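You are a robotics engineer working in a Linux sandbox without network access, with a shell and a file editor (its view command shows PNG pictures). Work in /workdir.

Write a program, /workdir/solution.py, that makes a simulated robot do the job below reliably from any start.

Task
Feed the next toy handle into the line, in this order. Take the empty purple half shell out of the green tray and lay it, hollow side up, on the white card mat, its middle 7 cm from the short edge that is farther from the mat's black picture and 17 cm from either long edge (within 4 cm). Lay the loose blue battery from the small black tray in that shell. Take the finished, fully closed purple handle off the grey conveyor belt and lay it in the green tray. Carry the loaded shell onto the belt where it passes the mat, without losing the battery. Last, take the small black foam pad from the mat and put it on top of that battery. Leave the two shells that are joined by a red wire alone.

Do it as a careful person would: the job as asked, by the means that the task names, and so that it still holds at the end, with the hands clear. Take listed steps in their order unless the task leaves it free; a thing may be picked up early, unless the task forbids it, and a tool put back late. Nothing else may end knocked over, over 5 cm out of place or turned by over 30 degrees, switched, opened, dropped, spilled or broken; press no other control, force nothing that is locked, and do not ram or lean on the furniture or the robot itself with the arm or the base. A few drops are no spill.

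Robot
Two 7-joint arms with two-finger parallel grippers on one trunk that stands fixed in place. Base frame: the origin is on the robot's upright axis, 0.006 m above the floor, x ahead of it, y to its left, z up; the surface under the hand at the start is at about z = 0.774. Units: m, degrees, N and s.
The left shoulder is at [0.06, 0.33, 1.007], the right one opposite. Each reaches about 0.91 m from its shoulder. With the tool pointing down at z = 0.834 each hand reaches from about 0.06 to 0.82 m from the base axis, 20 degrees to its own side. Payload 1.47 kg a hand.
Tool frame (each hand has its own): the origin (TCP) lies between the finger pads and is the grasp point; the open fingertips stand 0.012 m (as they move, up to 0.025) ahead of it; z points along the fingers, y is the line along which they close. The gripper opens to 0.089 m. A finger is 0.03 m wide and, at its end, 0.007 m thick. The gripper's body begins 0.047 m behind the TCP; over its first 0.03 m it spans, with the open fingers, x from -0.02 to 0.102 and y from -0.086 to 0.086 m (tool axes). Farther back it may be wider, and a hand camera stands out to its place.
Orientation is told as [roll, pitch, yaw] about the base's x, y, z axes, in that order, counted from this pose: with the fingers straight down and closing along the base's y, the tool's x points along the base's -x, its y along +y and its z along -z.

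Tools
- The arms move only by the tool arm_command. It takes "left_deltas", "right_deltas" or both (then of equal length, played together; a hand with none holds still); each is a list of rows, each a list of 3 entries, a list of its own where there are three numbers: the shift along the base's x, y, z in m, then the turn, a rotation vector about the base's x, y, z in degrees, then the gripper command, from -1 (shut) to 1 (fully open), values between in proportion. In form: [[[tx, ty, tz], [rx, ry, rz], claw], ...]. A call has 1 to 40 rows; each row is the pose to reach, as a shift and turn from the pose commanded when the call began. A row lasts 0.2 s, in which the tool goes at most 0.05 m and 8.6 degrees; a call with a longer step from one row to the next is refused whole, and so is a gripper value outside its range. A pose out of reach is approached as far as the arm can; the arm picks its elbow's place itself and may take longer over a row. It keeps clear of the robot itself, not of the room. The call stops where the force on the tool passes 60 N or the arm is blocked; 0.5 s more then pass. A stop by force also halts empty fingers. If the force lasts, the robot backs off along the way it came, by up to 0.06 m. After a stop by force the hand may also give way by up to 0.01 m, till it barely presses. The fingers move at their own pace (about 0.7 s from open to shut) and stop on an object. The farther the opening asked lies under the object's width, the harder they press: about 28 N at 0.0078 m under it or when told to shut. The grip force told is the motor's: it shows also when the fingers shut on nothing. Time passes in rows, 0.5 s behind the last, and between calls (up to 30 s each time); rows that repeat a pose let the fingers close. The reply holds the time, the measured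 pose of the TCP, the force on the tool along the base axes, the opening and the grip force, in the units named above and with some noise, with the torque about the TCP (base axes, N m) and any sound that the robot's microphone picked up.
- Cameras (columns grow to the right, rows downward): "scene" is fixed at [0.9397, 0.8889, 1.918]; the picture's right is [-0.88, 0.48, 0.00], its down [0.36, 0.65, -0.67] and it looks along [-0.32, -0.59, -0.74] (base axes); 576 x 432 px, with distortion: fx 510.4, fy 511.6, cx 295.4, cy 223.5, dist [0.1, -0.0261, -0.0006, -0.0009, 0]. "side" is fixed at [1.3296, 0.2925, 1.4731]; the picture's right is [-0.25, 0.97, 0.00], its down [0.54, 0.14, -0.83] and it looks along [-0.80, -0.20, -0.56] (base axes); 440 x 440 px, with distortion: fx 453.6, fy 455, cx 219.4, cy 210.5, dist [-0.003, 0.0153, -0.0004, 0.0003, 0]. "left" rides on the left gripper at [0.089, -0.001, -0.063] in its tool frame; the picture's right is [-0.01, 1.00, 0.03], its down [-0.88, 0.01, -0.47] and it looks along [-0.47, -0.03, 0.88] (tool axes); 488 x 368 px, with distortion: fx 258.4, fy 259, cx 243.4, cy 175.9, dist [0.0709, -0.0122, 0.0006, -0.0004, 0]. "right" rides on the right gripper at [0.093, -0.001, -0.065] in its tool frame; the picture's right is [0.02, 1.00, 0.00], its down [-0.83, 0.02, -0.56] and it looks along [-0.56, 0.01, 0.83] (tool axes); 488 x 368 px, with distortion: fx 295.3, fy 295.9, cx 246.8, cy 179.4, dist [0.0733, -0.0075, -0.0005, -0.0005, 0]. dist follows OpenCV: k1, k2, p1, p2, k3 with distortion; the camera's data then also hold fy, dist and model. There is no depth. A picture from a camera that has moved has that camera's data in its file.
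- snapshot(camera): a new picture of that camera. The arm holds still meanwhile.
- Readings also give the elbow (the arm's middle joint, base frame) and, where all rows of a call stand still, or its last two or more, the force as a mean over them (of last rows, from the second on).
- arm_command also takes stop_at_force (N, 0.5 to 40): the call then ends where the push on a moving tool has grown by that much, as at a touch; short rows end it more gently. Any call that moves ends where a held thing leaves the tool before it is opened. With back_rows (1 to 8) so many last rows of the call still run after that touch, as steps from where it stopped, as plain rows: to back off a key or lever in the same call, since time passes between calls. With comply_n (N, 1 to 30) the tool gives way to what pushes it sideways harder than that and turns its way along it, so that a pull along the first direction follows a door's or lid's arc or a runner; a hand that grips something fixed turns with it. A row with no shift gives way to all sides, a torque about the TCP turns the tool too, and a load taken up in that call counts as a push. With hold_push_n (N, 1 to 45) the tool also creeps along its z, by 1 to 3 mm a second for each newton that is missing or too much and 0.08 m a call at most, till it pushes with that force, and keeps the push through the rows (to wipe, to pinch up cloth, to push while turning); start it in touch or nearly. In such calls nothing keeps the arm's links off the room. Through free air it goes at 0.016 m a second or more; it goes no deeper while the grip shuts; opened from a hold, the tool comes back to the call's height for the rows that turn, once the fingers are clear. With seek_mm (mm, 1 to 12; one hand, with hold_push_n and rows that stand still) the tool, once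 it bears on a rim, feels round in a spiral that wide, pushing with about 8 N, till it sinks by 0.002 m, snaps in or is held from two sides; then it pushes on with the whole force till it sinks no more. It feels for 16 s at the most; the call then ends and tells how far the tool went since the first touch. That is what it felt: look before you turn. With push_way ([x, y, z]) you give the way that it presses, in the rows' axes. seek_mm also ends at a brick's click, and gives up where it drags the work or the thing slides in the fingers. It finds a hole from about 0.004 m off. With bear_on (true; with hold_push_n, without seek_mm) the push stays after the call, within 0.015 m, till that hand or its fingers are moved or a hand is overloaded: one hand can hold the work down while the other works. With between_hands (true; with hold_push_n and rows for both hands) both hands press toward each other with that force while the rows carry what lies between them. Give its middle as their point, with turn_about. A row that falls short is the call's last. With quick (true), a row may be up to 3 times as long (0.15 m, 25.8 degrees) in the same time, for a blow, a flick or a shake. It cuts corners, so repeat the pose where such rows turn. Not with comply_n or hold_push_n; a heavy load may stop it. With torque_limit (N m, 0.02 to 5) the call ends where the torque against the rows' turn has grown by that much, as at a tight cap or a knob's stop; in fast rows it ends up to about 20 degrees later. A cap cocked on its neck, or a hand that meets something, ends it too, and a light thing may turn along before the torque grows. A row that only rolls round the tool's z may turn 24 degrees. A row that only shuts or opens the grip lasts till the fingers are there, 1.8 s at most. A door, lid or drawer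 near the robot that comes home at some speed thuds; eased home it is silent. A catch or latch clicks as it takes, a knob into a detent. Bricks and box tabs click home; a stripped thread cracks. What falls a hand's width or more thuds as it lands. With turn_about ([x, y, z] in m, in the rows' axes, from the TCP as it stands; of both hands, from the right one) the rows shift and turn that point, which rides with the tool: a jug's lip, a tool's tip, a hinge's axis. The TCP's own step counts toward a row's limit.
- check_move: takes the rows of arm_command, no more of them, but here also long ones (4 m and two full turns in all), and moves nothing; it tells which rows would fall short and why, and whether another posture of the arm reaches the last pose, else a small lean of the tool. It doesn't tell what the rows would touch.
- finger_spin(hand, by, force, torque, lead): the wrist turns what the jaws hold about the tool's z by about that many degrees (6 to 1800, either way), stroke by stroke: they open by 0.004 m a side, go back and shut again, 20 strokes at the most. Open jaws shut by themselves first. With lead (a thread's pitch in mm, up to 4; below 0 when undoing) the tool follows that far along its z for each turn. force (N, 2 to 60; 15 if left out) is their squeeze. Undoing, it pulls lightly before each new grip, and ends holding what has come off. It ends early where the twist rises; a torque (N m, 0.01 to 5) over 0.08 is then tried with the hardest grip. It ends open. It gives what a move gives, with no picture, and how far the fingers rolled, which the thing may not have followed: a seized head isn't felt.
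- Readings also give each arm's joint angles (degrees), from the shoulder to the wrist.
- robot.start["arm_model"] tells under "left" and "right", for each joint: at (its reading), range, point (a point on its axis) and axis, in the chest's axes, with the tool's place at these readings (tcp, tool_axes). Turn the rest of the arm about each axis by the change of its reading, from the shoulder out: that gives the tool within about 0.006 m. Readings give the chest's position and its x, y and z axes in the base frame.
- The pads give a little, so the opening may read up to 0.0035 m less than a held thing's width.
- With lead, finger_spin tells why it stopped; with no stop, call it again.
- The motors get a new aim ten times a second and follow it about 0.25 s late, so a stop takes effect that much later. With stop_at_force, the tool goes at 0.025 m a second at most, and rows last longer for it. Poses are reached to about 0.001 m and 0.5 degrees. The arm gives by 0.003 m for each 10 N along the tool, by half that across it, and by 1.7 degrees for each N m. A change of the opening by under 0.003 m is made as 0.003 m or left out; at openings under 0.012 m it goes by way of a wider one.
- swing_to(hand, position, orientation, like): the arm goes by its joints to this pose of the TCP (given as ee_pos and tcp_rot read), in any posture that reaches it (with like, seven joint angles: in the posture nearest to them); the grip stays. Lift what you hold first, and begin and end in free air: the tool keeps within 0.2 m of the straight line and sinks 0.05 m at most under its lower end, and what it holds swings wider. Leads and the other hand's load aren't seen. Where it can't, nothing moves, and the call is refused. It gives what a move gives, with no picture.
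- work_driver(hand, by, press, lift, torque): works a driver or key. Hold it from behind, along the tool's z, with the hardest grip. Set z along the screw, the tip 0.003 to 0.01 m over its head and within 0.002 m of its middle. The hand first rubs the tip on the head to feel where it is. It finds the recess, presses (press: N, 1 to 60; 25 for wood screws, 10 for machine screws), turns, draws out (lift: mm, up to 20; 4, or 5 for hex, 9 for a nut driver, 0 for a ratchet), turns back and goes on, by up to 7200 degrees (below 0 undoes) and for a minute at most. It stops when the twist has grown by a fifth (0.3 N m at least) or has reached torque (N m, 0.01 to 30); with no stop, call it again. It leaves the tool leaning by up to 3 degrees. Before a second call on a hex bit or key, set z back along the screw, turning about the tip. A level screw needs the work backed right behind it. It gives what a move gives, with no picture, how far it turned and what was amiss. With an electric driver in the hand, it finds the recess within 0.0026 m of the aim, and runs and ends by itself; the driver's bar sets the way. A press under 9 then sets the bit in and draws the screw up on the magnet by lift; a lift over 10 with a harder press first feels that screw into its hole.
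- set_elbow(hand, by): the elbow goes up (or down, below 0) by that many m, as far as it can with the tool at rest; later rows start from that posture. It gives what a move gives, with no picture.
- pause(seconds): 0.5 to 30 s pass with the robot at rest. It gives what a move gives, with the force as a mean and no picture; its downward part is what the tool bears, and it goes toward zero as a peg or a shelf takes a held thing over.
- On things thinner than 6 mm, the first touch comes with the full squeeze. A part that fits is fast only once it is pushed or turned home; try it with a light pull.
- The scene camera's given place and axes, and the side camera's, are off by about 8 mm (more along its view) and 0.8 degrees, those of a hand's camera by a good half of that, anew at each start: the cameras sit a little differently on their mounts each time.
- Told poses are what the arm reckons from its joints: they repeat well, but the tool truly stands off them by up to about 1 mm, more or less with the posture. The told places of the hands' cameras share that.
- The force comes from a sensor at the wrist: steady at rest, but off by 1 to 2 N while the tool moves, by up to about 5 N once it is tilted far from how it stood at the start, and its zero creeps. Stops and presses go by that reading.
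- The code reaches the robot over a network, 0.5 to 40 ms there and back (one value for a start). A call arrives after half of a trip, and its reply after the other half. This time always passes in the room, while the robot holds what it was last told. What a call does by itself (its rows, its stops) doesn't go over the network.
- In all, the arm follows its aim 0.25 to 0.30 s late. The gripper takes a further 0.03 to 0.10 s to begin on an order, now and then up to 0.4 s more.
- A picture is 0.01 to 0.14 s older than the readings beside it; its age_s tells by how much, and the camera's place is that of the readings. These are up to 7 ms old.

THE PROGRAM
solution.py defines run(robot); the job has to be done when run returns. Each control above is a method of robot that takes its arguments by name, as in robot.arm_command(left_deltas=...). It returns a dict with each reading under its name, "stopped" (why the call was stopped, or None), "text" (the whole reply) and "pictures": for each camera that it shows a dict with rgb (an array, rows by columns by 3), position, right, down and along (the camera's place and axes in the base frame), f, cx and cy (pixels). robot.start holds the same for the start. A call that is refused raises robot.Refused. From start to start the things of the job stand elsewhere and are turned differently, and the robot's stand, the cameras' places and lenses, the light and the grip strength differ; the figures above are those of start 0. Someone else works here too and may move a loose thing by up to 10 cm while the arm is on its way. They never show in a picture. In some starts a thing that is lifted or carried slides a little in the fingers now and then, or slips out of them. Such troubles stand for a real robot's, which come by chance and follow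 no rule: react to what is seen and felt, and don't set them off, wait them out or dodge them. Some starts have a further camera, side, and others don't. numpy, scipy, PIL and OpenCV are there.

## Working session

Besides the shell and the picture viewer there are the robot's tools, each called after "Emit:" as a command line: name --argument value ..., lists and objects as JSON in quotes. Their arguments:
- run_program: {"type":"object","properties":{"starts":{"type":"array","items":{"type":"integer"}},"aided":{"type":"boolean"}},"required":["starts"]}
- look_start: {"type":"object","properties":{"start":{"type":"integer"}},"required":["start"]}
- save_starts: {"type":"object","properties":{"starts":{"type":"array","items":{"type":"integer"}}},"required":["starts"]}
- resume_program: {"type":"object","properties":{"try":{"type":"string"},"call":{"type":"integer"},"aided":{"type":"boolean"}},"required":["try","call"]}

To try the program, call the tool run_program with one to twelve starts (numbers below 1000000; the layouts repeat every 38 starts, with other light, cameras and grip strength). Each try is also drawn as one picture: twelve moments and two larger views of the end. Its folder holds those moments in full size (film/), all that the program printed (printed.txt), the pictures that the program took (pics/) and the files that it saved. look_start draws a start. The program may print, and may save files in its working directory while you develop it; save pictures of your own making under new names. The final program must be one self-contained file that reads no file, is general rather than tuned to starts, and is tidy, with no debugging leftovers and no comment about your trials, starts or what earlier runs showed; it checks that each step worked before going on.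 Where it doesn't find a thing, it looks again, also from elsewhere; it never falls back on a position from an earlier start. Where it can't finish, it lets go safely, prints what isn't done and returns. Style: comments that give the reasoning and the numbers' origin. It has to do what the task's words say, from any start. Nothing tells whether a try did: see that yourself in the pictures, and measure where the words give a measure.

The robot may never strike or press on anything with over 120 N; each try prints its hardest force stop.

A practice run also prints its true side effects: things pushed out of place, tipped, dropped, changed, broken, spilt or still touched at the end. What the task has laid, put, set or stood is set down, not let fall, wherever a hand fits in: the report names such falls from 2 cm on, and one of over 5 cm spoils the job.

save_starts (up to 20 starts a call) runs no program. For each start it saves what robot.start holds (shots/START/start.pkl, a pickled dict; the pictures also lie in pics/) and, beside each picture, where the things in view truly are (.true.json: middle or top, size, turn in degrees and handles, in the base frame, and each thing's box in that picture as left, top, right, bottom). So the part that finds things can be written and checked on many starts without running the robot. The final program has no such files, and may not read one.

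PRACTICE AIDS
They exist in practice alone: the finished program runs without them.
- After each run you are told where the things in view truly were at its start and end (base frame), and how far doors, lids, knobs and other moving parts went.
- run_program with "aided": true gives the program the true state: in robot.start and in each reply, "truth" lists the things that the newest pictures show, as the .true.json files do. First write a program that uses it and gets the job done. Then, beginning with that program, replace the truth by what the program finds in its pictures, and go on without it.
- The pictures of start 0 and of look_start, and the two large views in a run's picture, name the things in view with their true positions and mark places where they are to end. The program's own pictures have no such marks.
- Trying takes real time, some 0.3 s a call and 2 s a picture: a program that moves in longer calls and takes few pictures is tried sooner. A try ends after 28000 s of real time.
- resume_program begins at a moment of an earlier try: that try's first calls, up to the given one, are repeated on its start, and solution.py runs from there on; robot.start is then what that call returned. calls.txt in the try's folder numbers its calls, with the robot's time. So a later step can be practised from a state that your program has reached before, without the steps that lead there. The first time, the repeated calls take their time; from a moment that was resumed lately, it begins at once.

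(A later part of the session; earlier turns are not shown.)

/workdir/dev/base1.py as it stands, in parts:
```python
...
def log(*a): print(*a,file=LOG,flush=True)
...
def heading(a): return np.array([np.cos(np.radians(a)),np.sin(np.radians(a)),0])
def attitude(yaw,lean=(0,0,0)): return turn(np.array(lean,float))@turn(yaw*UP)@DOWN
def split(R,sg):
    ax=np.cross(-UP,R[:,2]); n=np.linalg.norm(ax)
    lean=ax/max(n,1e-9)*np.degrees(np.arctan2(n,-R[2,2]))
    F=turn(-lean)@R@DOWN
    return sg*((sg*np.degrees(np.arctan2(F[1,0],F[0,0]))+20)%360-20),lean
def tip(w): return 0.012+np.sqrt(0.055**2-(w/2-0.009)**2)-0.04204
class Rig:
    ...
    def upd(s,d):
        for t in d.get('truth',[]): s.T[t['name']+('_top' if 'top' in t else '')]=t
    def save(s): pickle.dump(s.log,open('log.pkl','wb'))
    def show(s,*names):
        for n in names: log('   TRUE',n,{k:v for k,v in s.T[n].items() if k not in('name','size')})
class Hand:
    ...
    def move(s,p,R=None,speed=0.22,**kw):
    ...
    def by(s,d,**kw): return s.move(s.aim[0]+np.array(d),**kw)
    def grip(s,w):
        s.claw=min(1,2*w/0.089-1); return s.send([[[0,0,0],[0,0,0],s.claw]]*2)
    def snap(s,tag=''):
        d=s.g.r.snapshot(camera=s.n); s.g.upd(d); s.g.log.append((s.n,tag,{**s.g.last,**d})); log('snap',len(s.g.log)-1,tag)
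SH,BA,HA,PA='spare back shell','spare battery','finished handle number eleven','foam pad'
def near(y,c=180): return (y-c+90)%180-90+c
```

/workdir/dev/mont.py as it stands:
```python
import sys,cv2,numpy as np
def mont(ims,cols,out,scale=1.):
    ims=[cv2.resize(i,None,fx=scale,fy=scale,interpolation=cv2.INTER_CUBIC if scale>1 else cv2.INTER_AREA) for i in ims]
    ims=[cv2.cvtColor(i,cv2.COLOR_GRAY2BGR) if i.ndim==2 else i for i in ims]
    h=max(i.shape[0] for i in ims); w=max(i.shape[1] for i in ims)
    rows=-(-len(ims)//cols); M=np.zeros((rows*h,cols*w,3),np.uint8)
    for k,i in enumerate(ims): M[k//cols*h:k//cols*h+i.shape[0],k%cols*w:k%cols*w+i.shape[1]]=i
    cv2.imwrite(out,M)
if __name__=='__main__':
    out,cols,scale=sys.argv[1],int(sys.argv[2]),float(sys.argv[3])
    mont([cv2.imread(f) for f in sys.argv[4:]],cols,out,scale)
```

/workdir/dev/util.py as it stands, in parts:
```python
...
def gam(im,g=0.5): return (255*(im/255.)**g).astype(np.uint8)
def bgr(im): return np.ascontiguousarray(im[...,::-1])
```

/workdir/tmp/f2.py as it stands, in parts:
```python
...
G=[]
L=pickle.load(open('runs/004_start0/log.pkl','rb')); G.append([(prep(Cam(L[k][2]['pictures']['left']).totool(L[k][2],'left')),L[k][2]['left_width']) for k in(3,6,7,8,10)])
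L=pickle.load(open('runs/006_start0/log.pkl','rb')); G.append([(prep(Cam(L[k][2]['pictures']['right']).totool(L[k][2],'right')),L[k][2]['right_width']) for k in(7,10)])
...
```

View /workdir/tmp/a.png

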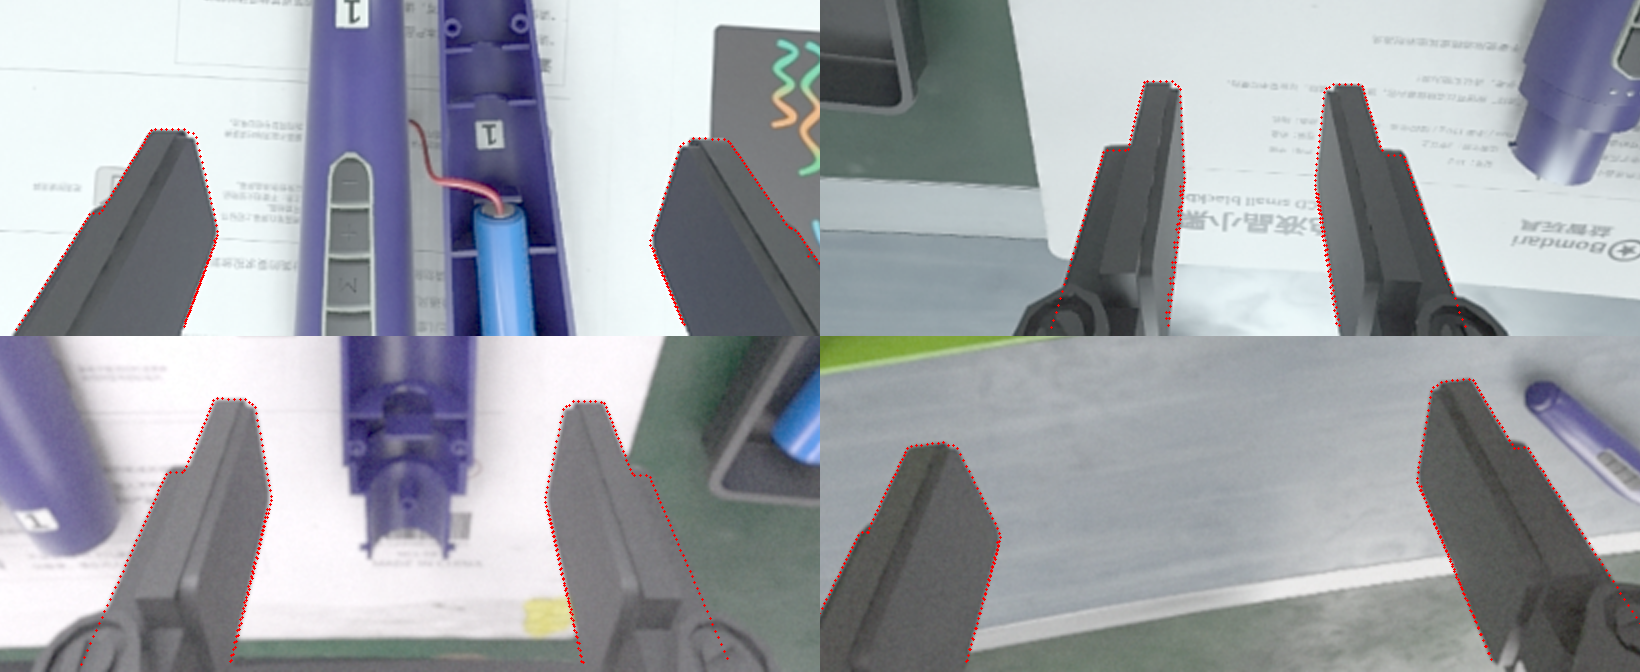

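```bash
cd /workdir; cat dev/base1.py > solution.py; cat >> solution.py <<'E'
def reach(h,p,R):
    d=p-0.247*R[:,2]-np.array([0.06,0.33*h.sg,1.007]); a=d@R[:,2]
    return np.hypot(a,np.linalg.norm(d-a*R[:,2])-0.076)
def run(robot):
    g=Rig(robot); L,R=Hand(g,'left'),Hand(g,'right'); T=g.T
    try:
        mat=np.array(T['card mat_top']['top']); my=T['card mat_top']['yaw']; z=mat[2]; goal=mat+0.19*heading(my)
        R.move([0.35,-0.55,1.05],attitude(180))
        for h in (L,R):
            ctr=mat+(0.0 if h is L else 0.14)*heading(my)
            for y,p in ((90,0),(90,35),(135,15),(180,0),(180,35),(225,15),(270,0),(270,30)):
                A=attitude(y*h.sg,p*heading(y*h.sg+90)); h.move(ctr+A@(np.array([0.5,0,-0.866])*0.3-[0.09,0,-0.063]),A); h.snap('ba')
            h.move(goal+0.06*UP,attitude(near(my+90)))
            for w in (0.089,0.06,0.04,0.02,0): h.grip(w); h.snap('cal')
            h.move(goal+0.035*UP); h.by(-0.03*UP,speed=0.01,stop_at_force=3); z=h.pos[2]-tip(0); log('KEY z',z,mat[2]); h.by(0.15*UP); h.grip(0.089)
            if h is L: L.move([0.35,0.55,1.05],attitude(180))
        goal[2]=z
        def ctr(n,s=0):
            a=T[n]['yaw']+90; c=np.array(T[n]['centre'])+s*heading(a); c[2]=z; return c,near(a)
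        c,y=ctr(SH)
        R.move(c+0.15*UP-0.02*heading(y),attitude(y)); R.snap('shell')
        bay,y=ctr(SH,0.012)
        R.move(bay+0.07*UP); R.snap('shell'); R.grip(0)
        R.move(bay+0.031*UP,speed=0.03,stop_at_force=3)
        side=heading(y+90); side*=np.sign(side@(np.array(T['shell tray_top']['top'])-c))
        R.by(side*0.045,speed=0.04); R.by(-side*0.004,speed=0.04); R.by(0.04*UP,speed=0.05); R.grip(0.06); R.snap('shell')
        c,y=ctr(SH,0.005)
        R.move(c+0.07*UP,attitude(y)); R.move(c+0.028*UP,speed=0.05,stop_at_force=5); R.grip(0); R.by(0.07*UP); R.snap('held shell')
        R.move(goal+0.1*UP,attitude(near(my+90))); R.move(goal+0.04*UP); R.snap('held shell'); R.move(goal+0.025*UP,speed=0.01,stop_at_force=3)
        R.grip(0.06); R.by(0.04*UP); R.snap('shell'); R.by(0.08*UP-0.02*heading(180)); R.snap('shell'); g.show(SH)
        c,y=ctr(BA)
        R.move(c+0.15*UP,attitude(y)); R.snap('battery'); R.move(c+0.075*UP); R.snap('battery'); R.grip(0.021); g.show(BA,'small parts tray')
        tc,ty=ctr('small parts tray'); cc=tc+heading(ty)*((c-tc)@heading(ty))
        R.move(c+0.045*UP)
        for k in range(4):
            q=c+(cc-c)*k/3; q[2]=R.aim[0][2]+0.001
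            if k: R.move(q,attitude(y+(ty-y)*k/3),speed=0.02)
            q[2]=z+0.028
            r=R.move(q,speed=0.02,stop_at_force=3); log('KEY batt',k,R.pos[2]-z-0.025); g.show(BA)
            if R.pos[2]-z-0.025<0.0042: break
        R.grip(0); R.snap('held battery'); log('KEY w',R.width); g.show(BA,'small parts tray')
        R.by(0.04*UP); R.snap('held battery')
        bay,y=ctr(SH,0.012)
        R.move(bay+0.06*UP,attitude(y)); R.snap('held battery')
        R.move(bay+0.028*UP,speed=0.012,stop_at_force=3); R.snap('held battery'); log('KEY seat',R.pos[2]-z-0.025); g.show(BA,SH)
        R.grip(0.016); log('KEY w',R.width)
        R.by(0.03*UP,speed=0.03); g.show(BA,SH); R.grip(0.06); R.snap('loaded')
        R.by(0.08*UP); R.snap('loaded')
        for yy,p in ((y,30),(y-90,0),(y+90,0)):
            R.move(bay+0.1*UP,attitude(yy,p*heading(yy+90))); R.snap('loaded')
        R.move([0.4,-0.2,1.05],attitude(180))
        c,y=ctr(HA,-0.005); c[2]=z-0.003+0.017; tc,ty=np.array(T['shell tray_top']['top']),near(T['shell tray_top']['yaw']+90)
        for p in range(0,45,5):
            A=attitude(y,p*heading(y+90)); off=-(0.024-(0.015-0.016*np.sin(np.radians(p)))/np.cos(np.radians(p)))
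            if reach(R,c+off*A[:,2],A)<0.625: break
        log('KEY pitch',p,reach(R,c+off*A[:,2],A)); q=c+off*A[:,2]
        R.move(q+0.13*UP,A); R.snap('handle'); R.move(q+0.05*UP,A); R.snap('handle'); R.move(q,speed=0.03,stop_at_force=4); R.grip(0); log('KEY w',R.width,R.pos-q); g.show(HA)
        R.by(0.09*UP); R.snap('held handle'); g.show(HA)
        A=attitude(ty,p*heading(ty+90)); q=tc+0.017*UP+off*A[:,2]
        R.move(q+0.09*UP,A); R.snap('held handle'); R.move(q+0.02*UP); R.move(q-0.01*UP,speed=0.015,stop_at_force=3); log('KEY put',R.pos-q,reach(R,q,A)); g.show(HA); R.grip(0.055); R.by(0.1*UP); R.snap('handle'); g.show(HA,'shell tray')
        R.move([0.35,-0.55,1.05],attitude(180))
        c,y=ctr(SH,0.01); L.move(c+0.15*UP,attitude(y)); L.snap('loaded'); L.move(c+0.07*UP); L.grip(0.055); L.snap('loaded'); L.move(c+0.028*UP,speed=0.05,stop_at_force=5); L.grip(0); L.by(0.04*UP); L.snap('held loaded')
        b=np.array(T['conveyor belt_top']['top']); by=T['conveyor belt_top']['yaw']; b=b-0.05*heading(by+90); b[0]=min(b[0],0.745)
        L.move(b+0.07*UP,attitude(by+180)); L.move(b+0.04*UP); L.move(b+0.02*UP,speed=0.012,stop_at_force=3); log('KEY belt',L.pos[2]-z); L.grip(0.06); L.by(0.04*UP); L.snap('loaded'); L.by(0.08*UP); L.snap('loaded'); g.show(SH,BA)
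        c=np.array(T[PA]['centre']); c[2]=z; K=np.array(T[PA]['corners']); e=K[1]-K[0]+K[2]-K[3]; y=np.degrees(np.arctan2(e[1],e[0]))%180
        L.move(c+0.13*UP,attitude(y+90)); L.snap('pad'); L.move(c+0.065*UP); L.snap('pad'); L.move(c+0.065*UP,attitude(y)); L.snap('pad'); L.grip(0.035); L.move(c+0.0275*UP,speed=0.05,stop_at_force=4)
        for w in (0.015,0.011): L.grip(w); log('KEY pad',L.width,g.last['left_finger_force']); g.show(PA)
        L.by(0.05*UP); L.snap('held pad'); g.show(PA)
        c,y=ctr(BA); y=near(y,100); cross=int(os.getcwd().split('start')[-1])%2
        L.move(c+0.075*UP,attitude(y+90*cross)); L.snap('held pad'); top=T[BA]['centre'][2]+0.007-z
        L.move(c+(top+0.0375)*UP); L.snap('held pad'); L.move(c+(top+0.0265)*UP,speed=0.01,stop_at_force=2.5); log('KEY padput',cross,L.pos-c-(top+0.0275)*UP); g.show(PA); L.grip(0.03); g.show(PA); L.by(0.04*UP,speed=0.05); L.grip(0.089); L.snap('done')
        L.move(L.pos,attitude(y+90-90*cross)); L.snap('done'); L.move([0.35,0.55,1.05],attitude(180)); g.upd(robot.pause(seconds=5)); g.show(PA,BA,SH)
    finally: g.save()
E
```

```text
(no output)
```

Emit:
run_program --starts '[1,2,3]' --aided true

```text
start 1: the program ran to its end; ended at 220 s after 177 calls; force stops 0; side effects: none; picture: runs/007_start1/film.png
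truly, at the start (base frame, m): spare back shell middle [0.475, -0.294, 0.794], turned -101.0 degrees; card mat top [0.418, 0.208, 0.786], turned -92.0 degrees; spare battery middle [0.395, -0.103, 0.794], turned 101.0 degrees; finished handle number eleven middle [0.762, 0.05, 0.801], turned -66.0 degrees; shell tray top [0.449, -0.349, 0.786], turned -101.0 degrees; conveyor belt top [0.74, 0.142, 0.784], turned -94.0 degrees; foam pad middle [0.467, 0.298, 0.792]; toy handle number one power button middle [0.441, 0.133, 0.809], slid to -0.0 (shut 0.0, open 0.001); toy handle number one mode button middle [0.425, 0.133, 0.808], slid to -0.0 (shut 0.0, open 0.001); toy handle number one plus button middle [0.412, 0.133, 0.808], slid to -0.0 (shut 0.0, open 0.001); toy handle number one minus button middle [0.399, 0.132, 0.807], slid to -0.0 (shut 0.0, open 0.001); front shell middle [0.418, 0.133, 0.798], turned -89.0 degrees; wire tool rest middle [0.439, -0.193, 0.811], turned -92.0 degrees; battery middle [0.436, 0.178, 0.797], turned -85.0 degrees; battery lead middle [0.396, 0.155, 0.796]; toy handle number one middle [0.424, 0.177, 0.794], turned -85.0 degrees
truly, at the end (base frame, m): spare back shell middle [0.692, 0.155, 0.791], turned 175.0 degrees; card mat top [0.418, 0.208, 0.786], turned -92.0 degrees; spare battery middle [0.691, 0.145, 0.793], turned -5.0 degrees; finished handle number eleven middle [0.455, -0.35, 0.804], turned -101.0 degrees; shell tray top [0.449, -0.349, 0.786], turned -101.0 degrees; conveyor belt top [0.74, 0.142, 0.784], turned -94.0 degrees; foam pad middle [0.64, 0.178, 0.789]; speed dial middle [0.397, -0.588, 0.857], turned to 0.0 degrees (shut -90.0, open 90.0); stop button middle [0.4, -0.533, 0.852], slid to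 -0.0 (shut 0.0, open 0.004); start button middle [0.403, -0.494, 0.852], slid to -0.0 (shut 0.0, open 0.004); direction switch middle [0.394, -0.638, 0.857], turned to -30.0 degrees (shut -30.0, open 30.0); reset button middle [0.449, -0.572, 0.852], slid to -0.0 (shut 0.0, open 0.004); crumpled wad of tape middle [0.306, 0.487, 0.837], turned -22.0 degrees; main switch middle [0.391, -0.688, 0.857], turned to 45.0 degrees (shut -45.0, open 45.0); emergency stop knob middle [0.442, -0.686, 0.868], slid to 0.0 (shut 0.0, open 0.008); foam tray middle [0.451, 0.598, 0.81], turned -90.0 degrees
truly, parts that move: toy handle number one power button slides from 0 (shut) to 1 (open) mm: -0 at the start, -0 to -0 on the way, -0 at the end; toy handle number one mode button slides from 0 (shut) to 1 (open) mm: -0 at the start, -0 to -0 on the way, -0 at the end; toy handle number one plus button slides from 0 (shut) to 1 (open) mm: -0 at the start, -0 to -0 on the way, -0 at the end; toy handle number one minus button slides from 0 (shut) to 1 (open) mm: -0 at the start, -0 to -0 on the way, -0 at the end; start button slides from 0 (shut) to 4 (open) mm: -0 at the start, -0 to -0 on the way, -0 at the end; stop button slides from 0 (shut) to 4 (open) mm: -0 at the start, -0 to -0 on the way, -0 at the end; speed dial turns from -90 (shut) to 90 (open) degrees: 0 at the start, 0 to 0 on the way, 0 at the end; reset button slides from 0 (shut) to 4 (open) mm: -0 at the start, -0 to -0 on the way, -0 at the end

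start 2: the program ran to its end; ended at 227 s after 183 calls; force stops 0; side effects: black tray was pushed out of place; wire rest was pushed out of place; picture: runs/007_start2/film.png
truly, at the start (base frame, m): spare back shell middle [0.422, -0.211, 0.795], turned -87.0 degrees; card mat top [0.382, 0.271, 0.787], turned -86.0 degrees; spare battery middle [0.409, -0.038, 0.794], turned -117.0 degrees; finished handle number eleven middle [0.723, 0.138, 0.801], turned -46.0 degrees; shell tray top [0.411, -0.271, 0.787], turned -87.0 degrees; conveyor belt top [0.709, 0.237, 0.784], turned -88.0 degrees; foam pad middle [0.422, 0.365, 0.792]; wire tool rest middle [0.449, -0.123, 0.812], turned -83.0 degrees; toy handle number one power button middle [0.412, 0.199, 0.81], slid to -0.0 (shut 0.0, open 0.001); toy handle number one mode button middle [0.397, 0.197, 0.809], slid to -0.0 (shut 0.0, open 0.001); toy handle number one plus button middle [0.384, 0.195, 0.808], slid to -0.0 (shut 0.0, open 0.001); toy handle number one minus button middle [0.37, 0.194, 0.808], slid to -0.0 (shut 0.0, open 0.001); front shell middle [0.39, 0.196, 0.798], turned -83.0 degrees; battery middle [0.403, 0.243, 0.798], turned -79.0 degrees; small parts tray middle [0.426, -0.042, 0.794], turned -84.0 degrees; toy handle number one middle [0.391, 0.24, 0.794], turned -79.0 degrees
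truly, at the end (base frame, m): spare back shell middle [0.659, 0.248, 0.794], turned -177.0 degrees; card mat top [0.382, 0.272, 0.787], turned -86.0 degrees; spare battery middle [0.399, 0.004, 0.796], turned -61.0 degrees; finished handle number eleven middle [0.731, 0.206, 0.801], turned 144.0 degrees; shell tray top [0.411, -0.27, 0.787], turned -87.0 degrees; conveyor belt top [0.709, 0.237, 0.784], turned -88.0 degrees; foam pad middle [0.396, 0.014, 0.802]; speed dial middle [0.439, -0.524, 0.858], turned to 0.0 degrees (shut -90.0, open 90.0); direction switch middle [0.441, -0.573, 0.858], turned to -30.0 degrees (shut -30.0, open 30.0); main switch middle [0.443, -0.623, 0.858], turned to 45.0 degrees (shut -45.0, open 45.0); stop button middle [0.437, -0.469, 0.853], slid to -0.0 (shut 0.0, open 0.004); crumpled wad of tape middle [0.243, 0.537, 0.838], turned -16.0 degrees; emergency stop knob middle [0.494, -0.617, 0.868], slid to 0.0 (shut 0.0, open 0.008); reset button middle [0.489, -0.502, 0.853], slid to -0.0 (shut 0.0, open 0.004); start button middle [0.436, -0.429, 0.853], slid to -0.0 (shut 0.0, open 0.004); foam tray middle [0.376, 0.663, 0.811], turned -85.0 degrees
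truly, parts that move: toy handle number one power button slides from 0 (shut) to 1 (open) mm: -0 at the start, -0 to -0 on the way, -0 at the end; toy handle number one mode button slides from 0 (shut) to 1 (open) mm: -0 at the start, -0 to -0 on the way, -0 at the end; toy handle number one plus button slides from 0 (shut) to 1 (open) mm: -0 at the start, -0 to -0 on the way, -0 at the end; toy handle number one minus button slides from 0 (shut) to 1 (open) mm: -0 at the start, -0 to -0 on the way, -0 at the end; speed dial turns from -90 (shut) to 90 (open) degrees: 0 at the start, 0 to 0 on the way, 0 at the end; stop button slides from 0 (shut) to 4 (open) mm: -0 at the start, -0 to -0 on the way, -0 at the end; direction switch turns from -30 (shut) to 30 (open) degrees: -30 at the start, -30 to -30 on the way, -30 at the end; start button slides from 0 (shut) to 4 (open) mm: -0 at the start, -0 to -0 on the way, -0 at the end

start 3: the program ran to its end; ended at 225 s after 179 calls; force stops 0; side effects: none; picture: runs/007_start3/film.png
truly, at the start (base frame, m): spare back shell middle [0.504, -0.349, 0.787], turned 105.0 degrees; card mat top [0.395, 0.255, 0.779], turned -85.0 degrees; spare battery middle [0.411, -0.058, 0.786], turned 112.0 degrees; finished handle number eleven middle [0.759, 0.14, 0.793], turned -58.0 degrees; shell tray top [0.503, -0.289, 0.779], turned 105.0 degrees; conveyor belt top [0.723, 0.229, 0.776], turned -87.0 degrees; foam pad middle [0.433, 0.351, 0.784]; wire tool rest middle [0.462, -0.137, 0.804], turned -78.0 degrees; small parts tray middle [0.426, -0.062, 0.786], turned -82.0 degrees; shell tray middle [0.503, -0.289, 0.8], turned 105.0 degrees; toy handle number one minus button middle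 [0.385, 0.178, 0.8], slid to -0.0 (shut 0.0, open 0.001); toy handle number one plus button middle [0.398, 0.18, 0.8], slid to -0.0 (shut 0.0, open 0.001); toy handle number one mode button middle [0.411, 0.182, 0.801], slid to -0.0 (shut 0.0, open 0.001); toy handle number one power button middle [0.426, 0.184, 0.802], slid to -0.0 (shut 0.0, open 0.001); front shell middle [0.404, 0.181, 0.79], turned -82.0 degrees; battery lead middle [0.379, 0.2, 0.789]
truly, at the end (base frame, m): spare back shell middle [0.674, 0.214, 0.784], turned 3.0 degrees; card mat top [0.395, 0.255, 0.779], turned -85.0 degrees; spare battery middle [0.672, 0.224, 0.786], turned 3.0 degrees; finished handle number eleven middle [0.508, -0.287, 0.796], turned -75.0 degrees; shell tray top [0.503, -0.288, 0.779], turned 105.0 degrees; conveyor belt top [0.723, 0.229, 0.776], turned -87.0 degrees; foam pad middle [0.671, 0.222, 0.799]; speed dial middle [0.47, -0.537, 0.85], turned to 0.0 degrees (shut -90.0, open 90.0); direction switch middle [0.473, -0.587, 0.85], turned to -30.0 degrees (shut -30.0, open 30.0); crumpled wad of tape middle [0.25, 0.519, 0.83], turned -15.0 degrees; stop button middle [0.467, -0.482, 0.845], slid to -0.0 (shut 0.0, open 0.004); main switch middle [0.476, -0.637, 0.85], turned to 45.0 degrees (shut -45.0, open 45.0); start button middle [0.465, -0.443, 0.845], slid to -0.0 (shut 0.0, open 0.004); reset button middle [0.52, -0.514, 0.845], slid to -0.0 (shut 0.0, open 0.004); emergency stop knob middle [0.527, -0.629, 0.861], slid to 0.0 (shut 0.0, open 0.008); foam tray middle [0.38, 0.647, 0.803], turned -83.0 degrees
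truly, parts that move: toy handle number one minus button slides from 0 (shut) to 1 (open) mm: -0 at the start, -0 to -0 on the way, -0 at the end; toy handle number one plus button slides from 0 (shut) to 1 (open) mm: -0 at the start, -0 to -0 on the way, -0 at the end; toy handle number one mode button slides from 0 (shut) to 1 (open) mm: -0 at the start, -0 to -0 on the way, -0 at the end; toy handle number one power button slides from 0 (shut) to 1 (open) mm: -0 at the start, -0 to -0 on the way, -0 at the end; speed dial turns from -90 (shut) to 90 (open) degrees: 0 at the start, 0 to 0 on the way, 0 at the end; stop button slides from 0 (shut) to 4 (open) mm: -0 at the start, -0 to -0 on the way, -0 at the end; start button slides from 0 (shut) to 4 (open) mm: -0 at the start, -0 to -0 on the way, -0 at the end; direction switch turns from -30 (shut) to 30 (open) degrees: -30 at the start, -30 to -30 on the way, -30 at the end
```

```bash
cd /workdir; for d in $(ls -d runs/* | sort -V | tail -3); do echo $d; grep -E "KEY|TRUE|left the|reach|blocked" $d/log.txt | sed "s/  */ /g; s/'//g; s/, /,/g; s/,foot_top_z.*//; s/ TRUE //; s/spare //; s/centre: //" | cut -c1-180; done
```

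```text
runs/007_start1
KEY z 0.7861813601349978 0.786
KEY z 0.7862813601349978 0.786
back shell {[0.406,0.018,0.794],yaw: -92.0,tilt: 2
battery {[0.395,-0.103,0.794],yaw: 101.0,tilt: 0
small parts tray {[0.425,-0.108,0.794],yaw: -94.0,tilt: 0
KEY batt 0 0.0037186398650021144
battery {[0.395,-0.103,0.794],yaw: 101.0,tilt: 0
KEY w 0.014
battery {[0.395,-0.103,0.793],yaw: 101.0,tilt: 1
small parts tray {[0.425,-0.108,0.793],yaw: -94.0,tilt: 0
KEY seat 0.014818639865002113
battery {[0.418,0.018,0.805],yaw: 88.0,tilt: 1
back shell {[0.406,0.018,0.794],yaw: -92.0,tilt: 2
KEY w 0.0156
battery {[0.418,0.021,0.795],yaw: 88.0,tilt: 3
back shell {[0.408,0.022,0.794],yaw: -92.0,tilt: 2
KEY pitch 25 0.6140284756965222
KEY w 0.0352 [0.0004 0.0001 0. ]
finished handle number eleven {[0.763,0.05,0.801],yaw: -66.0,tilt: 2
finished handle number eleven {[0.762,0.05,0.891],yaw: -66.0,tilt: 2
KEY put [ 0.0009 -0. 0.0005] 0.21120384518578494
finished handle number eleven {[0.455,-0.35,0.804],yaw: -101.0,tilt: 2
finished handle number eleven {[0.455,-0.35,0.804],yaw: -101.0,tilt: 2
shell tray {[0.449,-0.349,0.807],yaw: -101.0,tilt: 0
KEY belt 0.025518639865002135
back shell {[0.691,0.155,0.791],yaw: 175.0,tilt: 2
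battery {[0.69,0.146,0.793],yaw: -5.0,tilt: 0
KEY pad 0.0152 0.0
foam pad {[0.467,0.298,0.792],corners: [[0.478,0.282,0.789],[0.47,0.316,0.789],[0.456,0.313,0.789],[0.464,0.279,0.789]],top_z: 0.797}
KEY pad 0.0108 1.8
foam pad {[0.467,0.298,0.792],corners: [[0.478,0.282,0.787],[0.47,0.316,0.787],[0.457,0.313,0.787],[0.464,0.279,0.787]],top_z: 0.797}
foam pad {[0.467,0.298,0.842],corners: [[0.478,0.282,0.838],[0.47,0.316,0.838],[0.456,0.313,0.838],[0.464,0.279,0.838]],top_z: 0.848}
KEY padput 1 [-0.0002 -0.0006 -0.0008]
foam pad {[0.69,0.145,0.805],corners: [[0.707,0.137,0.802],[0.708,0.151,0.801],[0.673,0.153,0.801],[0.673,0.14,0.802]],top_z: 0.811}
foam pad {[0.69,0.145,0.806],corners: [[0.709,0.143,0.802],[0.676,0.162,0.804],[0.671,0.147,0.802],[0.704,0.129,0.804]],top_z: 0.813}
foam pad {[0.64,0.178,0.789],corners: [[0.659,0.182,0.792],[0.651,0.194,0.792],[0.622,0.174,0.792],[0.63,0.162,0.792]],top_z: 0.794}
battery {[0.691,0.145,0.793],yaw: -5.0,tilt: 4
back shell {[0.692,0.155,0.791],yaw: 175.0,tilt: 2
runs/007_start2
KEY z 0.7864813601349978 0.787
r t 63.3 [0.3921 0.1582 0.9863] err [ 0.3 -19.6 -1.1] [0.1,24.2,89.9] w 0.0888 0.2 F [0.0,-1.2,-0.2] q [ 61 56 1 28 -13 117 148] [(right hand out of reach,approached as far as the 
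KEY z 0.7869813601349979 0.787
back shell {[0.406,0.04,0.919],yaw: -88.0,tilt: 21
battery {[0.409,-0.038,0.794],yaw: -117.0,tilt: 0
small parts tray {[0.426,-0.042,0.794],yaw: -84.0,tilt: 0
KEY batt 0 0.023118639865002087
battery {[0.409,-0.039,0.794],yaw: -116.0,tilt: 0
KEY batt 1 0.02291863986500211
battery {[0.409,-0.039,0.794],yaw: -116.0,tilt: 1
KEY batt 2 0.022518639865002153
battery {[0.409,-0.039,0.794],yaw: -116.0,tilt: 1
KEY batt 3 0.021318639865002174
battery {[0.409,-0.039,0.794],yaw: -116.0,tilt: 1
KEY w 0.0037
battery {[0.409,-0.039,0.794],yaw: -117.0,tilt: 1
small parts tray {[0.426,-0.042,0.794],yaw: -84.0,tilt: 0
KEY seat 0.027818639865002125
battery {[0.409,-0.04,0.794],yaw: -117.0,tilt: 9
back shell {[0.399,-0.071,0.813],yaw: -89.0,tilt: 19
KEY w 0.0159
battery {[0.409,-0.04,0.794],yaw: -116.0,tilt: 10
back shell {[0.399,-0.078,0.842],yaw: -89.0,tilt: 18
KEY pitch 30 0.6110232417540049
KEY w 0.003 [-0.0001 -0.0001 0.0411]
finished handle number eleven {[0.697,0.168,0.801],yaw: 137.0,tilt: 115
finished handle number eleven {[0.693,0.173,0.801],yaw: 135.0,tilt: 135
KEY put [ 0.0007 -0.0002 0.0202] 0.16017486475282816
finished handle number eleven {[0.693,0.173,0.801],yaw: 135.0,tilt: 135
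finished handle number eleven {[0.693,0.173,0.801],yaw: 135.0,tilt: 135
shell tray {[0.411,-0.271,0.808],yaw: -87.0,tilt: 0
l t 170.8 [ 0.4139 -0.2737 0.9371] err [-1.1 10.3 0.1] [0.0,0.0,-179.7] w 0.0888 0.0 F [-0.2,0.1,-0.3] q [ 54 65 29 24 -26 94 65] [(left hand out of reach,approached as far as the 
KEY belt 0.02731863986500216
back shell {[0.659,0.248,0.794],yaw: -177.0,tilt: 5
battery {[0.399,0.004,0.796],yaw: -61.0,tilt: 9
KEY pad 0.0152 0.0
foam pad {[0.422,0.365,0.792],corners: [[0.435,0.351,0.79],[0.423,0.384,0.795],[0.41,0.38,0.79],[0.421,0.347,0.79]],top_z: 0.797}
KEY pad 0.0092 1.8
foam pad {[0.422,0.365,0.792],corners: [[0.434,0.351,0.788],[0.424,0.384,0.788],[0.41,0.379,0.788],[0.421,0.347,0.788]],top_z: 0.798}
foam pad {[0.422,0.365,0.842],corners: [[0.434,0.351,0.838],[0.424,0.384,0.838],[0.41,0.379,0.838],[0.421,0.346,0.838]],top_z: 0.848}
KEY padput 0 [ 0.0006 -0.0005 -0.001 ]
foam pad {[0.401,0.004,0.808],corners: [[0.419,0.006,0.803],[0.413,0.018,0.803],[0.382,0.001,0.803],[0.388,-0.011,0.803]],top_z: 0.813}
foam pad {[0.4,0.004,0.808],corners: [[0.419,0.006,0.812],[0.412,0.019,0.805],[0.381,0.002,0.804],[0.388,-0.011,0.812]],top_z: 0.814}
foam pad {[0.396,0.014,0.802],corners: [[0.414,0.02,0.799],[0.402,0.032,0.796],[0.378,0.008,0.806],[0.391,-0.003,0.809]],top_z: 0.816}
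battery {[0.399,0.004,0.796],yaw: -61.0,tilt: 8
back shell {[0.659,0.248,0.794],yaw: -177.0,tilt: 5
runs/007_start3
KEY z 0.7787813601349979 0.779
r t 62.6 [0.4063 0.1477 0.9789] err [ -0.9 -14.3 -0.5] [-0.2,26.1,90.2] w 0.089 0.1 F [0.3,0.2,-0.1] q [ 62 60 -6 23 -10 119 144] [(right hand out of reach,approached as far as the
KEY z 0.7783813601349978 0.779
back shell {[0.416,0.067,0.786],yaw: 95.0,tilt: 2
battery {[0.411,-0.058,0.786],yaw: 112.0,tilt: 0
small parts tray {[0.426,-0.062,0.786],yaw: -82.0,tilt: 0
KEY batt 0 0.008918639865002208
battery {[0.411,-0.058,0.786],yaw: 112.0,tilt: 3
KEY batt 1 0.0028186398650022135
battery {[0.411,-0.058,0.786],yaw: 112.0,tilt: 0
KEY w 0.0141
battery {[0.411,-0.06,0.786],yaw: 107.0,tilt: 0
small parts tray {[0.426,-0.061,0.786],yaw: -82.0,tilt: 0
KEY seat 0.01621863986500218
battery {[0.405,0.066,0.799],yaw: 95.0,tilt: 0
back shell {[0.416,0.067,0.786],yaw: 95.0,tilt: 2
KEY w 0.016
battery {[0.405,0.065,0.788],yaw: 96.0,tilt: 1
back shell {[0.416,0.066,0.786],yaw: 95.0,tilt: 2
KEY pitch 40 0.6119497084931982
KEY w 0.0346 [ 0.0002 -0.0002 0.0002]
finished handle number eleven {[0.759,0.14,0.793],yaw: -58.0,tilt: 2
finished handle number eleven {[0.758,0.14,0.883],yaw: -58.0,tilt: 2
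KEY put [0.0001 0.0002 0.0002] 0.22572946408222738
finished handle number eleven {[0.508,-0.287,0.796],yaw: -75.0,tilt: 2
finished handle number eleven {[0.508,-0.287,0.796],yaw: -75.0,tilt: 2
shell tray {[0.503,-0.288,0.8],yaw: 105.0,tilt: 0
KEY belt 0.025518639865002135
back shell {[0.674,0.215,0.784],yaw: 3.0,tilt: 2
battery {[0.674,0.226,0.785],yaw: 3.0,tilt: 4
KEY pad 0.0154 0.2
foam pad {[0.433,0.351,0.784],corners: [[0.445,0.337,0.787],[0.433,0.369,0.787],[0.42,0.365,0.782],[0.432,0.332,0.782]],top_z: 0.79}
KEY pad 0.0112 1.6
foam pad {[0.433,0.351,0.784],corners: [[0.445,0.337,0.78],[0.433,0.369,0.78],[0.42,0.364,0.78],[0.432,0.332,0.78]],top_z: 0.79}
foam pad {[0.432,0.351,0.834],corners: [[0.445,0.337,0.83],[0.433,0.369,0.83],[0.42,0.364,0.83],[0.432,0.332,0.83]],top_z: 0.84}
KEY padput 1 [ 0.0001 -0.0005 -0.0011]
foam pad {[0.672,0.223,0.798],corners: [[0.69,0.217,0.794],[0.688,0.231,0.794],[0.653,0.229,0.794],[0.655,0.215,0.794]],top_z: 0.804}
foam pad {[0.671,0.223,0.799],corners: [[0.689,0.216,0.801],[0.688,0.23,0.796],[0.653,0.229,0.794],[0.654,0.215,0.802]],top_z: 0.805}
foam pad {[0.671,0.222,0.799],corners: [[0.689,0.216,0.801],[0.688,0.23,0.796],[0.653,0.229,0.797],[0.654,0.214,0.802]],top_z: 0.805}
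battery {[0.672,0.224,0.786],yaw: 3.0,tilt: 10
back shell {[0.674,0.214,0.784],yaw: 3.0,tilt: 2
```

```bash
cd /workdir; cat > dev/sh.py <<'E'
import sys; sys.path.insert(0,'dev')
from util import *
ims=[]
for spec in sys.argv[3:]:
    d,ks=spec.split(':'); L=pickle.load(open(f'runs/{d}/log.pkl','rb'))
    if not ks: print([(i,l[1]) for i,l in enumerate(L) if l[1] not in('ba','cal')]); continue
    for k in map(int,ks.split(',')):
        c,t,e=L[k]; im=bgr(gam(e['pictures'][c]['rgb'],0.7)); cv2.putText(im,f'{d} {k} {t}',(5,15),0,0.5,(0,0,255),1); ims.append(im)
if ims: mont(ims,int(sys.argv[1]),'tmp/a.png',float(sys.argv[2]))
E
python3 dev/sh.py 4 0.9 007_start2: 007_start2:28,29,30,31 007_start1:38,39,42,-2 007_start3:39,42,-2,-1; grep -A22 "snap 27" runs/007_start2/log.txt | sed "s/  */ /g; s/ q \[[^]]*\]//" | cut -c1-150
```

```text
[(26, 'shell'), (27, 'shell'), (28, 'shell'), (29, 'held shell'), (30, 'held shell'), (31, 'shell'), (32, 'shell'), (33, 'battery'), (34, 'battery'), (35, 'held battery'), (36, 'held battery'), (37, 'held battery'), (38, 'held battery'), (39, 'loaded'), (40, 'loaded'), (41, 'loaded'), (42, 'loaded'), (43, 'loaded'), (44, 'handle'), (45, 'handle'), (46, 'held handle'), (47, 'held handle'), (48, 'handle'), (49, 'loaded'), (50, 'loaded'), (51, 'held loaded'), (52, 'loaded'), (53, 'loaded'), (54, 'pad'), (55, 'pad'), (56, 'pad'), (57, 'held pad'), (58, 'held pad'), (59, 'held pad'), (60, 'done'), (61, 'done')]
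snap 27 shell
r t 84.5 [ 0.4345 -0.2114 0.8565] err [ 0.5 -1. -0.5] [-0.1, 0.0, -176.9] w 0.0 17.4 F [0.5, 0.2, 0.5] []
r t 86.9 [ 0.4346 -0.211 0.818 ] err [ 0.6 -0.6 0. ] [-0.1, 0.0, -176.9] w 0.0 17.4 F [0.6, 0.0, 0.6] []
r t 88.8 [ 0.4364 -0.2563 0.8176] err [ 0.1 -1. -0.4] [-0.1, 0.1, -176.9] w 0.0 17.3 F [0.4, 0.2, 0.3] []
r t 89.8 [ 0.4365 -0.2518 0.8176] err [ 0.4 -0.5 -0.4] [-0.1, 0.0, -176.8] w 0.0 16.8 F [0.2, 0.0, 0.4] []
r t 91.6 [ 0.4363 -0.252 0.8579] err [ 0.2 -0.7 -0.1] [-0.1, 0.1, -176.9] w 0.0 17.2 F [0.0, 0.2, 0.1] []
r t 93.2 [ 0.4364 -0.2519 0.8579] err [ 0.3 -0.6 -0.1] [-0.2, 0.1, -176.9] w 0.0596 0.0 F [0.0, 0.2, 0.1] []
snap 28 shell
r t 94.2 [ 0.4313 -0.2785 0.8566] err [ 0.3 -0.8 -0.4] [-0.1, 0.1, -176.1] w 0.0596 0.0 F [0.0, 0.1, 0.2] []
r t 96.7 [ 0.432 -0.2784 0.8184] err [ 1. -0.7 3.4] [0.0, 0.1, -176.0] w 0.0596 0.1 F [0.1, 0.3, 1.3] stopped in row 6 (right hand): the force on the 
r t 98.3 [ 0.4332 -0.2772 0.8215] err [1.2 1.2 3.1] [0.1, 0.7, -176.0] w 0.0037 21.5 F [-0.6, 1.9, 6.0] []
r t 99.5 [ 0.4312 -0.278 0.8888] err [-0.8 0.4 0.4] [0.1, 0.3, -176.1] w 0.0033 20.9 F [0.5, -0.1, -0.1] []
snap 29 held shell
r t 102.1 [0.395 0.083 0.887] err [-0.3 1.5 0. ] [0.0, 0.3, -176.1] w 0.0033 21.1 F [0.2, 0.0, 0.3] []
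r t 103.3 [0.3956 0.0816 0.8268] err [ 0.3 0.1 -0.2] [0.1, 0.3, -176.1] w 0.0033 21.2 F [0.3, -0.2, 0.3] []
snap 30 held shell
r t 104.8 [0.3957 0.0822 0.8223] err [ 0.4 0.7 10.3] [0.1, 0.3, -176.1] w 0.0033 21.3 F [0.2, -0.3, 0.9] stopped in row 5 (right hand): the force on t
r t 106.4 [0.396 0.082 0.8223] err [ 0.3 -0.2 0. ] [-0.1, 0.0, -176.2] w 0.0603 0.0 F [0.6, -0.1, 0.3] []
r t 107.4 [0.3955 0.0811 0.8622] err [-0.2 -1.1 -0.1] [-0.1, 0.0, -176.2] w 0.0603 0.1 F [0.2, -0.1, 0.1] []
snap 31 shell
r t 108.6 [0.4152 0.0814 0.9419] err [-0.5 -0.8 -0.4] [-0.1, 0.0, -176.2] w 0.0603 0.0 F [0.4, -0.1, 0.0] []
snap 32 shell
 TRUE spare back shell {'centre': [0.406, 0.04, 0.919], 'yaw': -88.0, 'tilt': 21, 'foot_top_z': [0.901, 0.937]}
```

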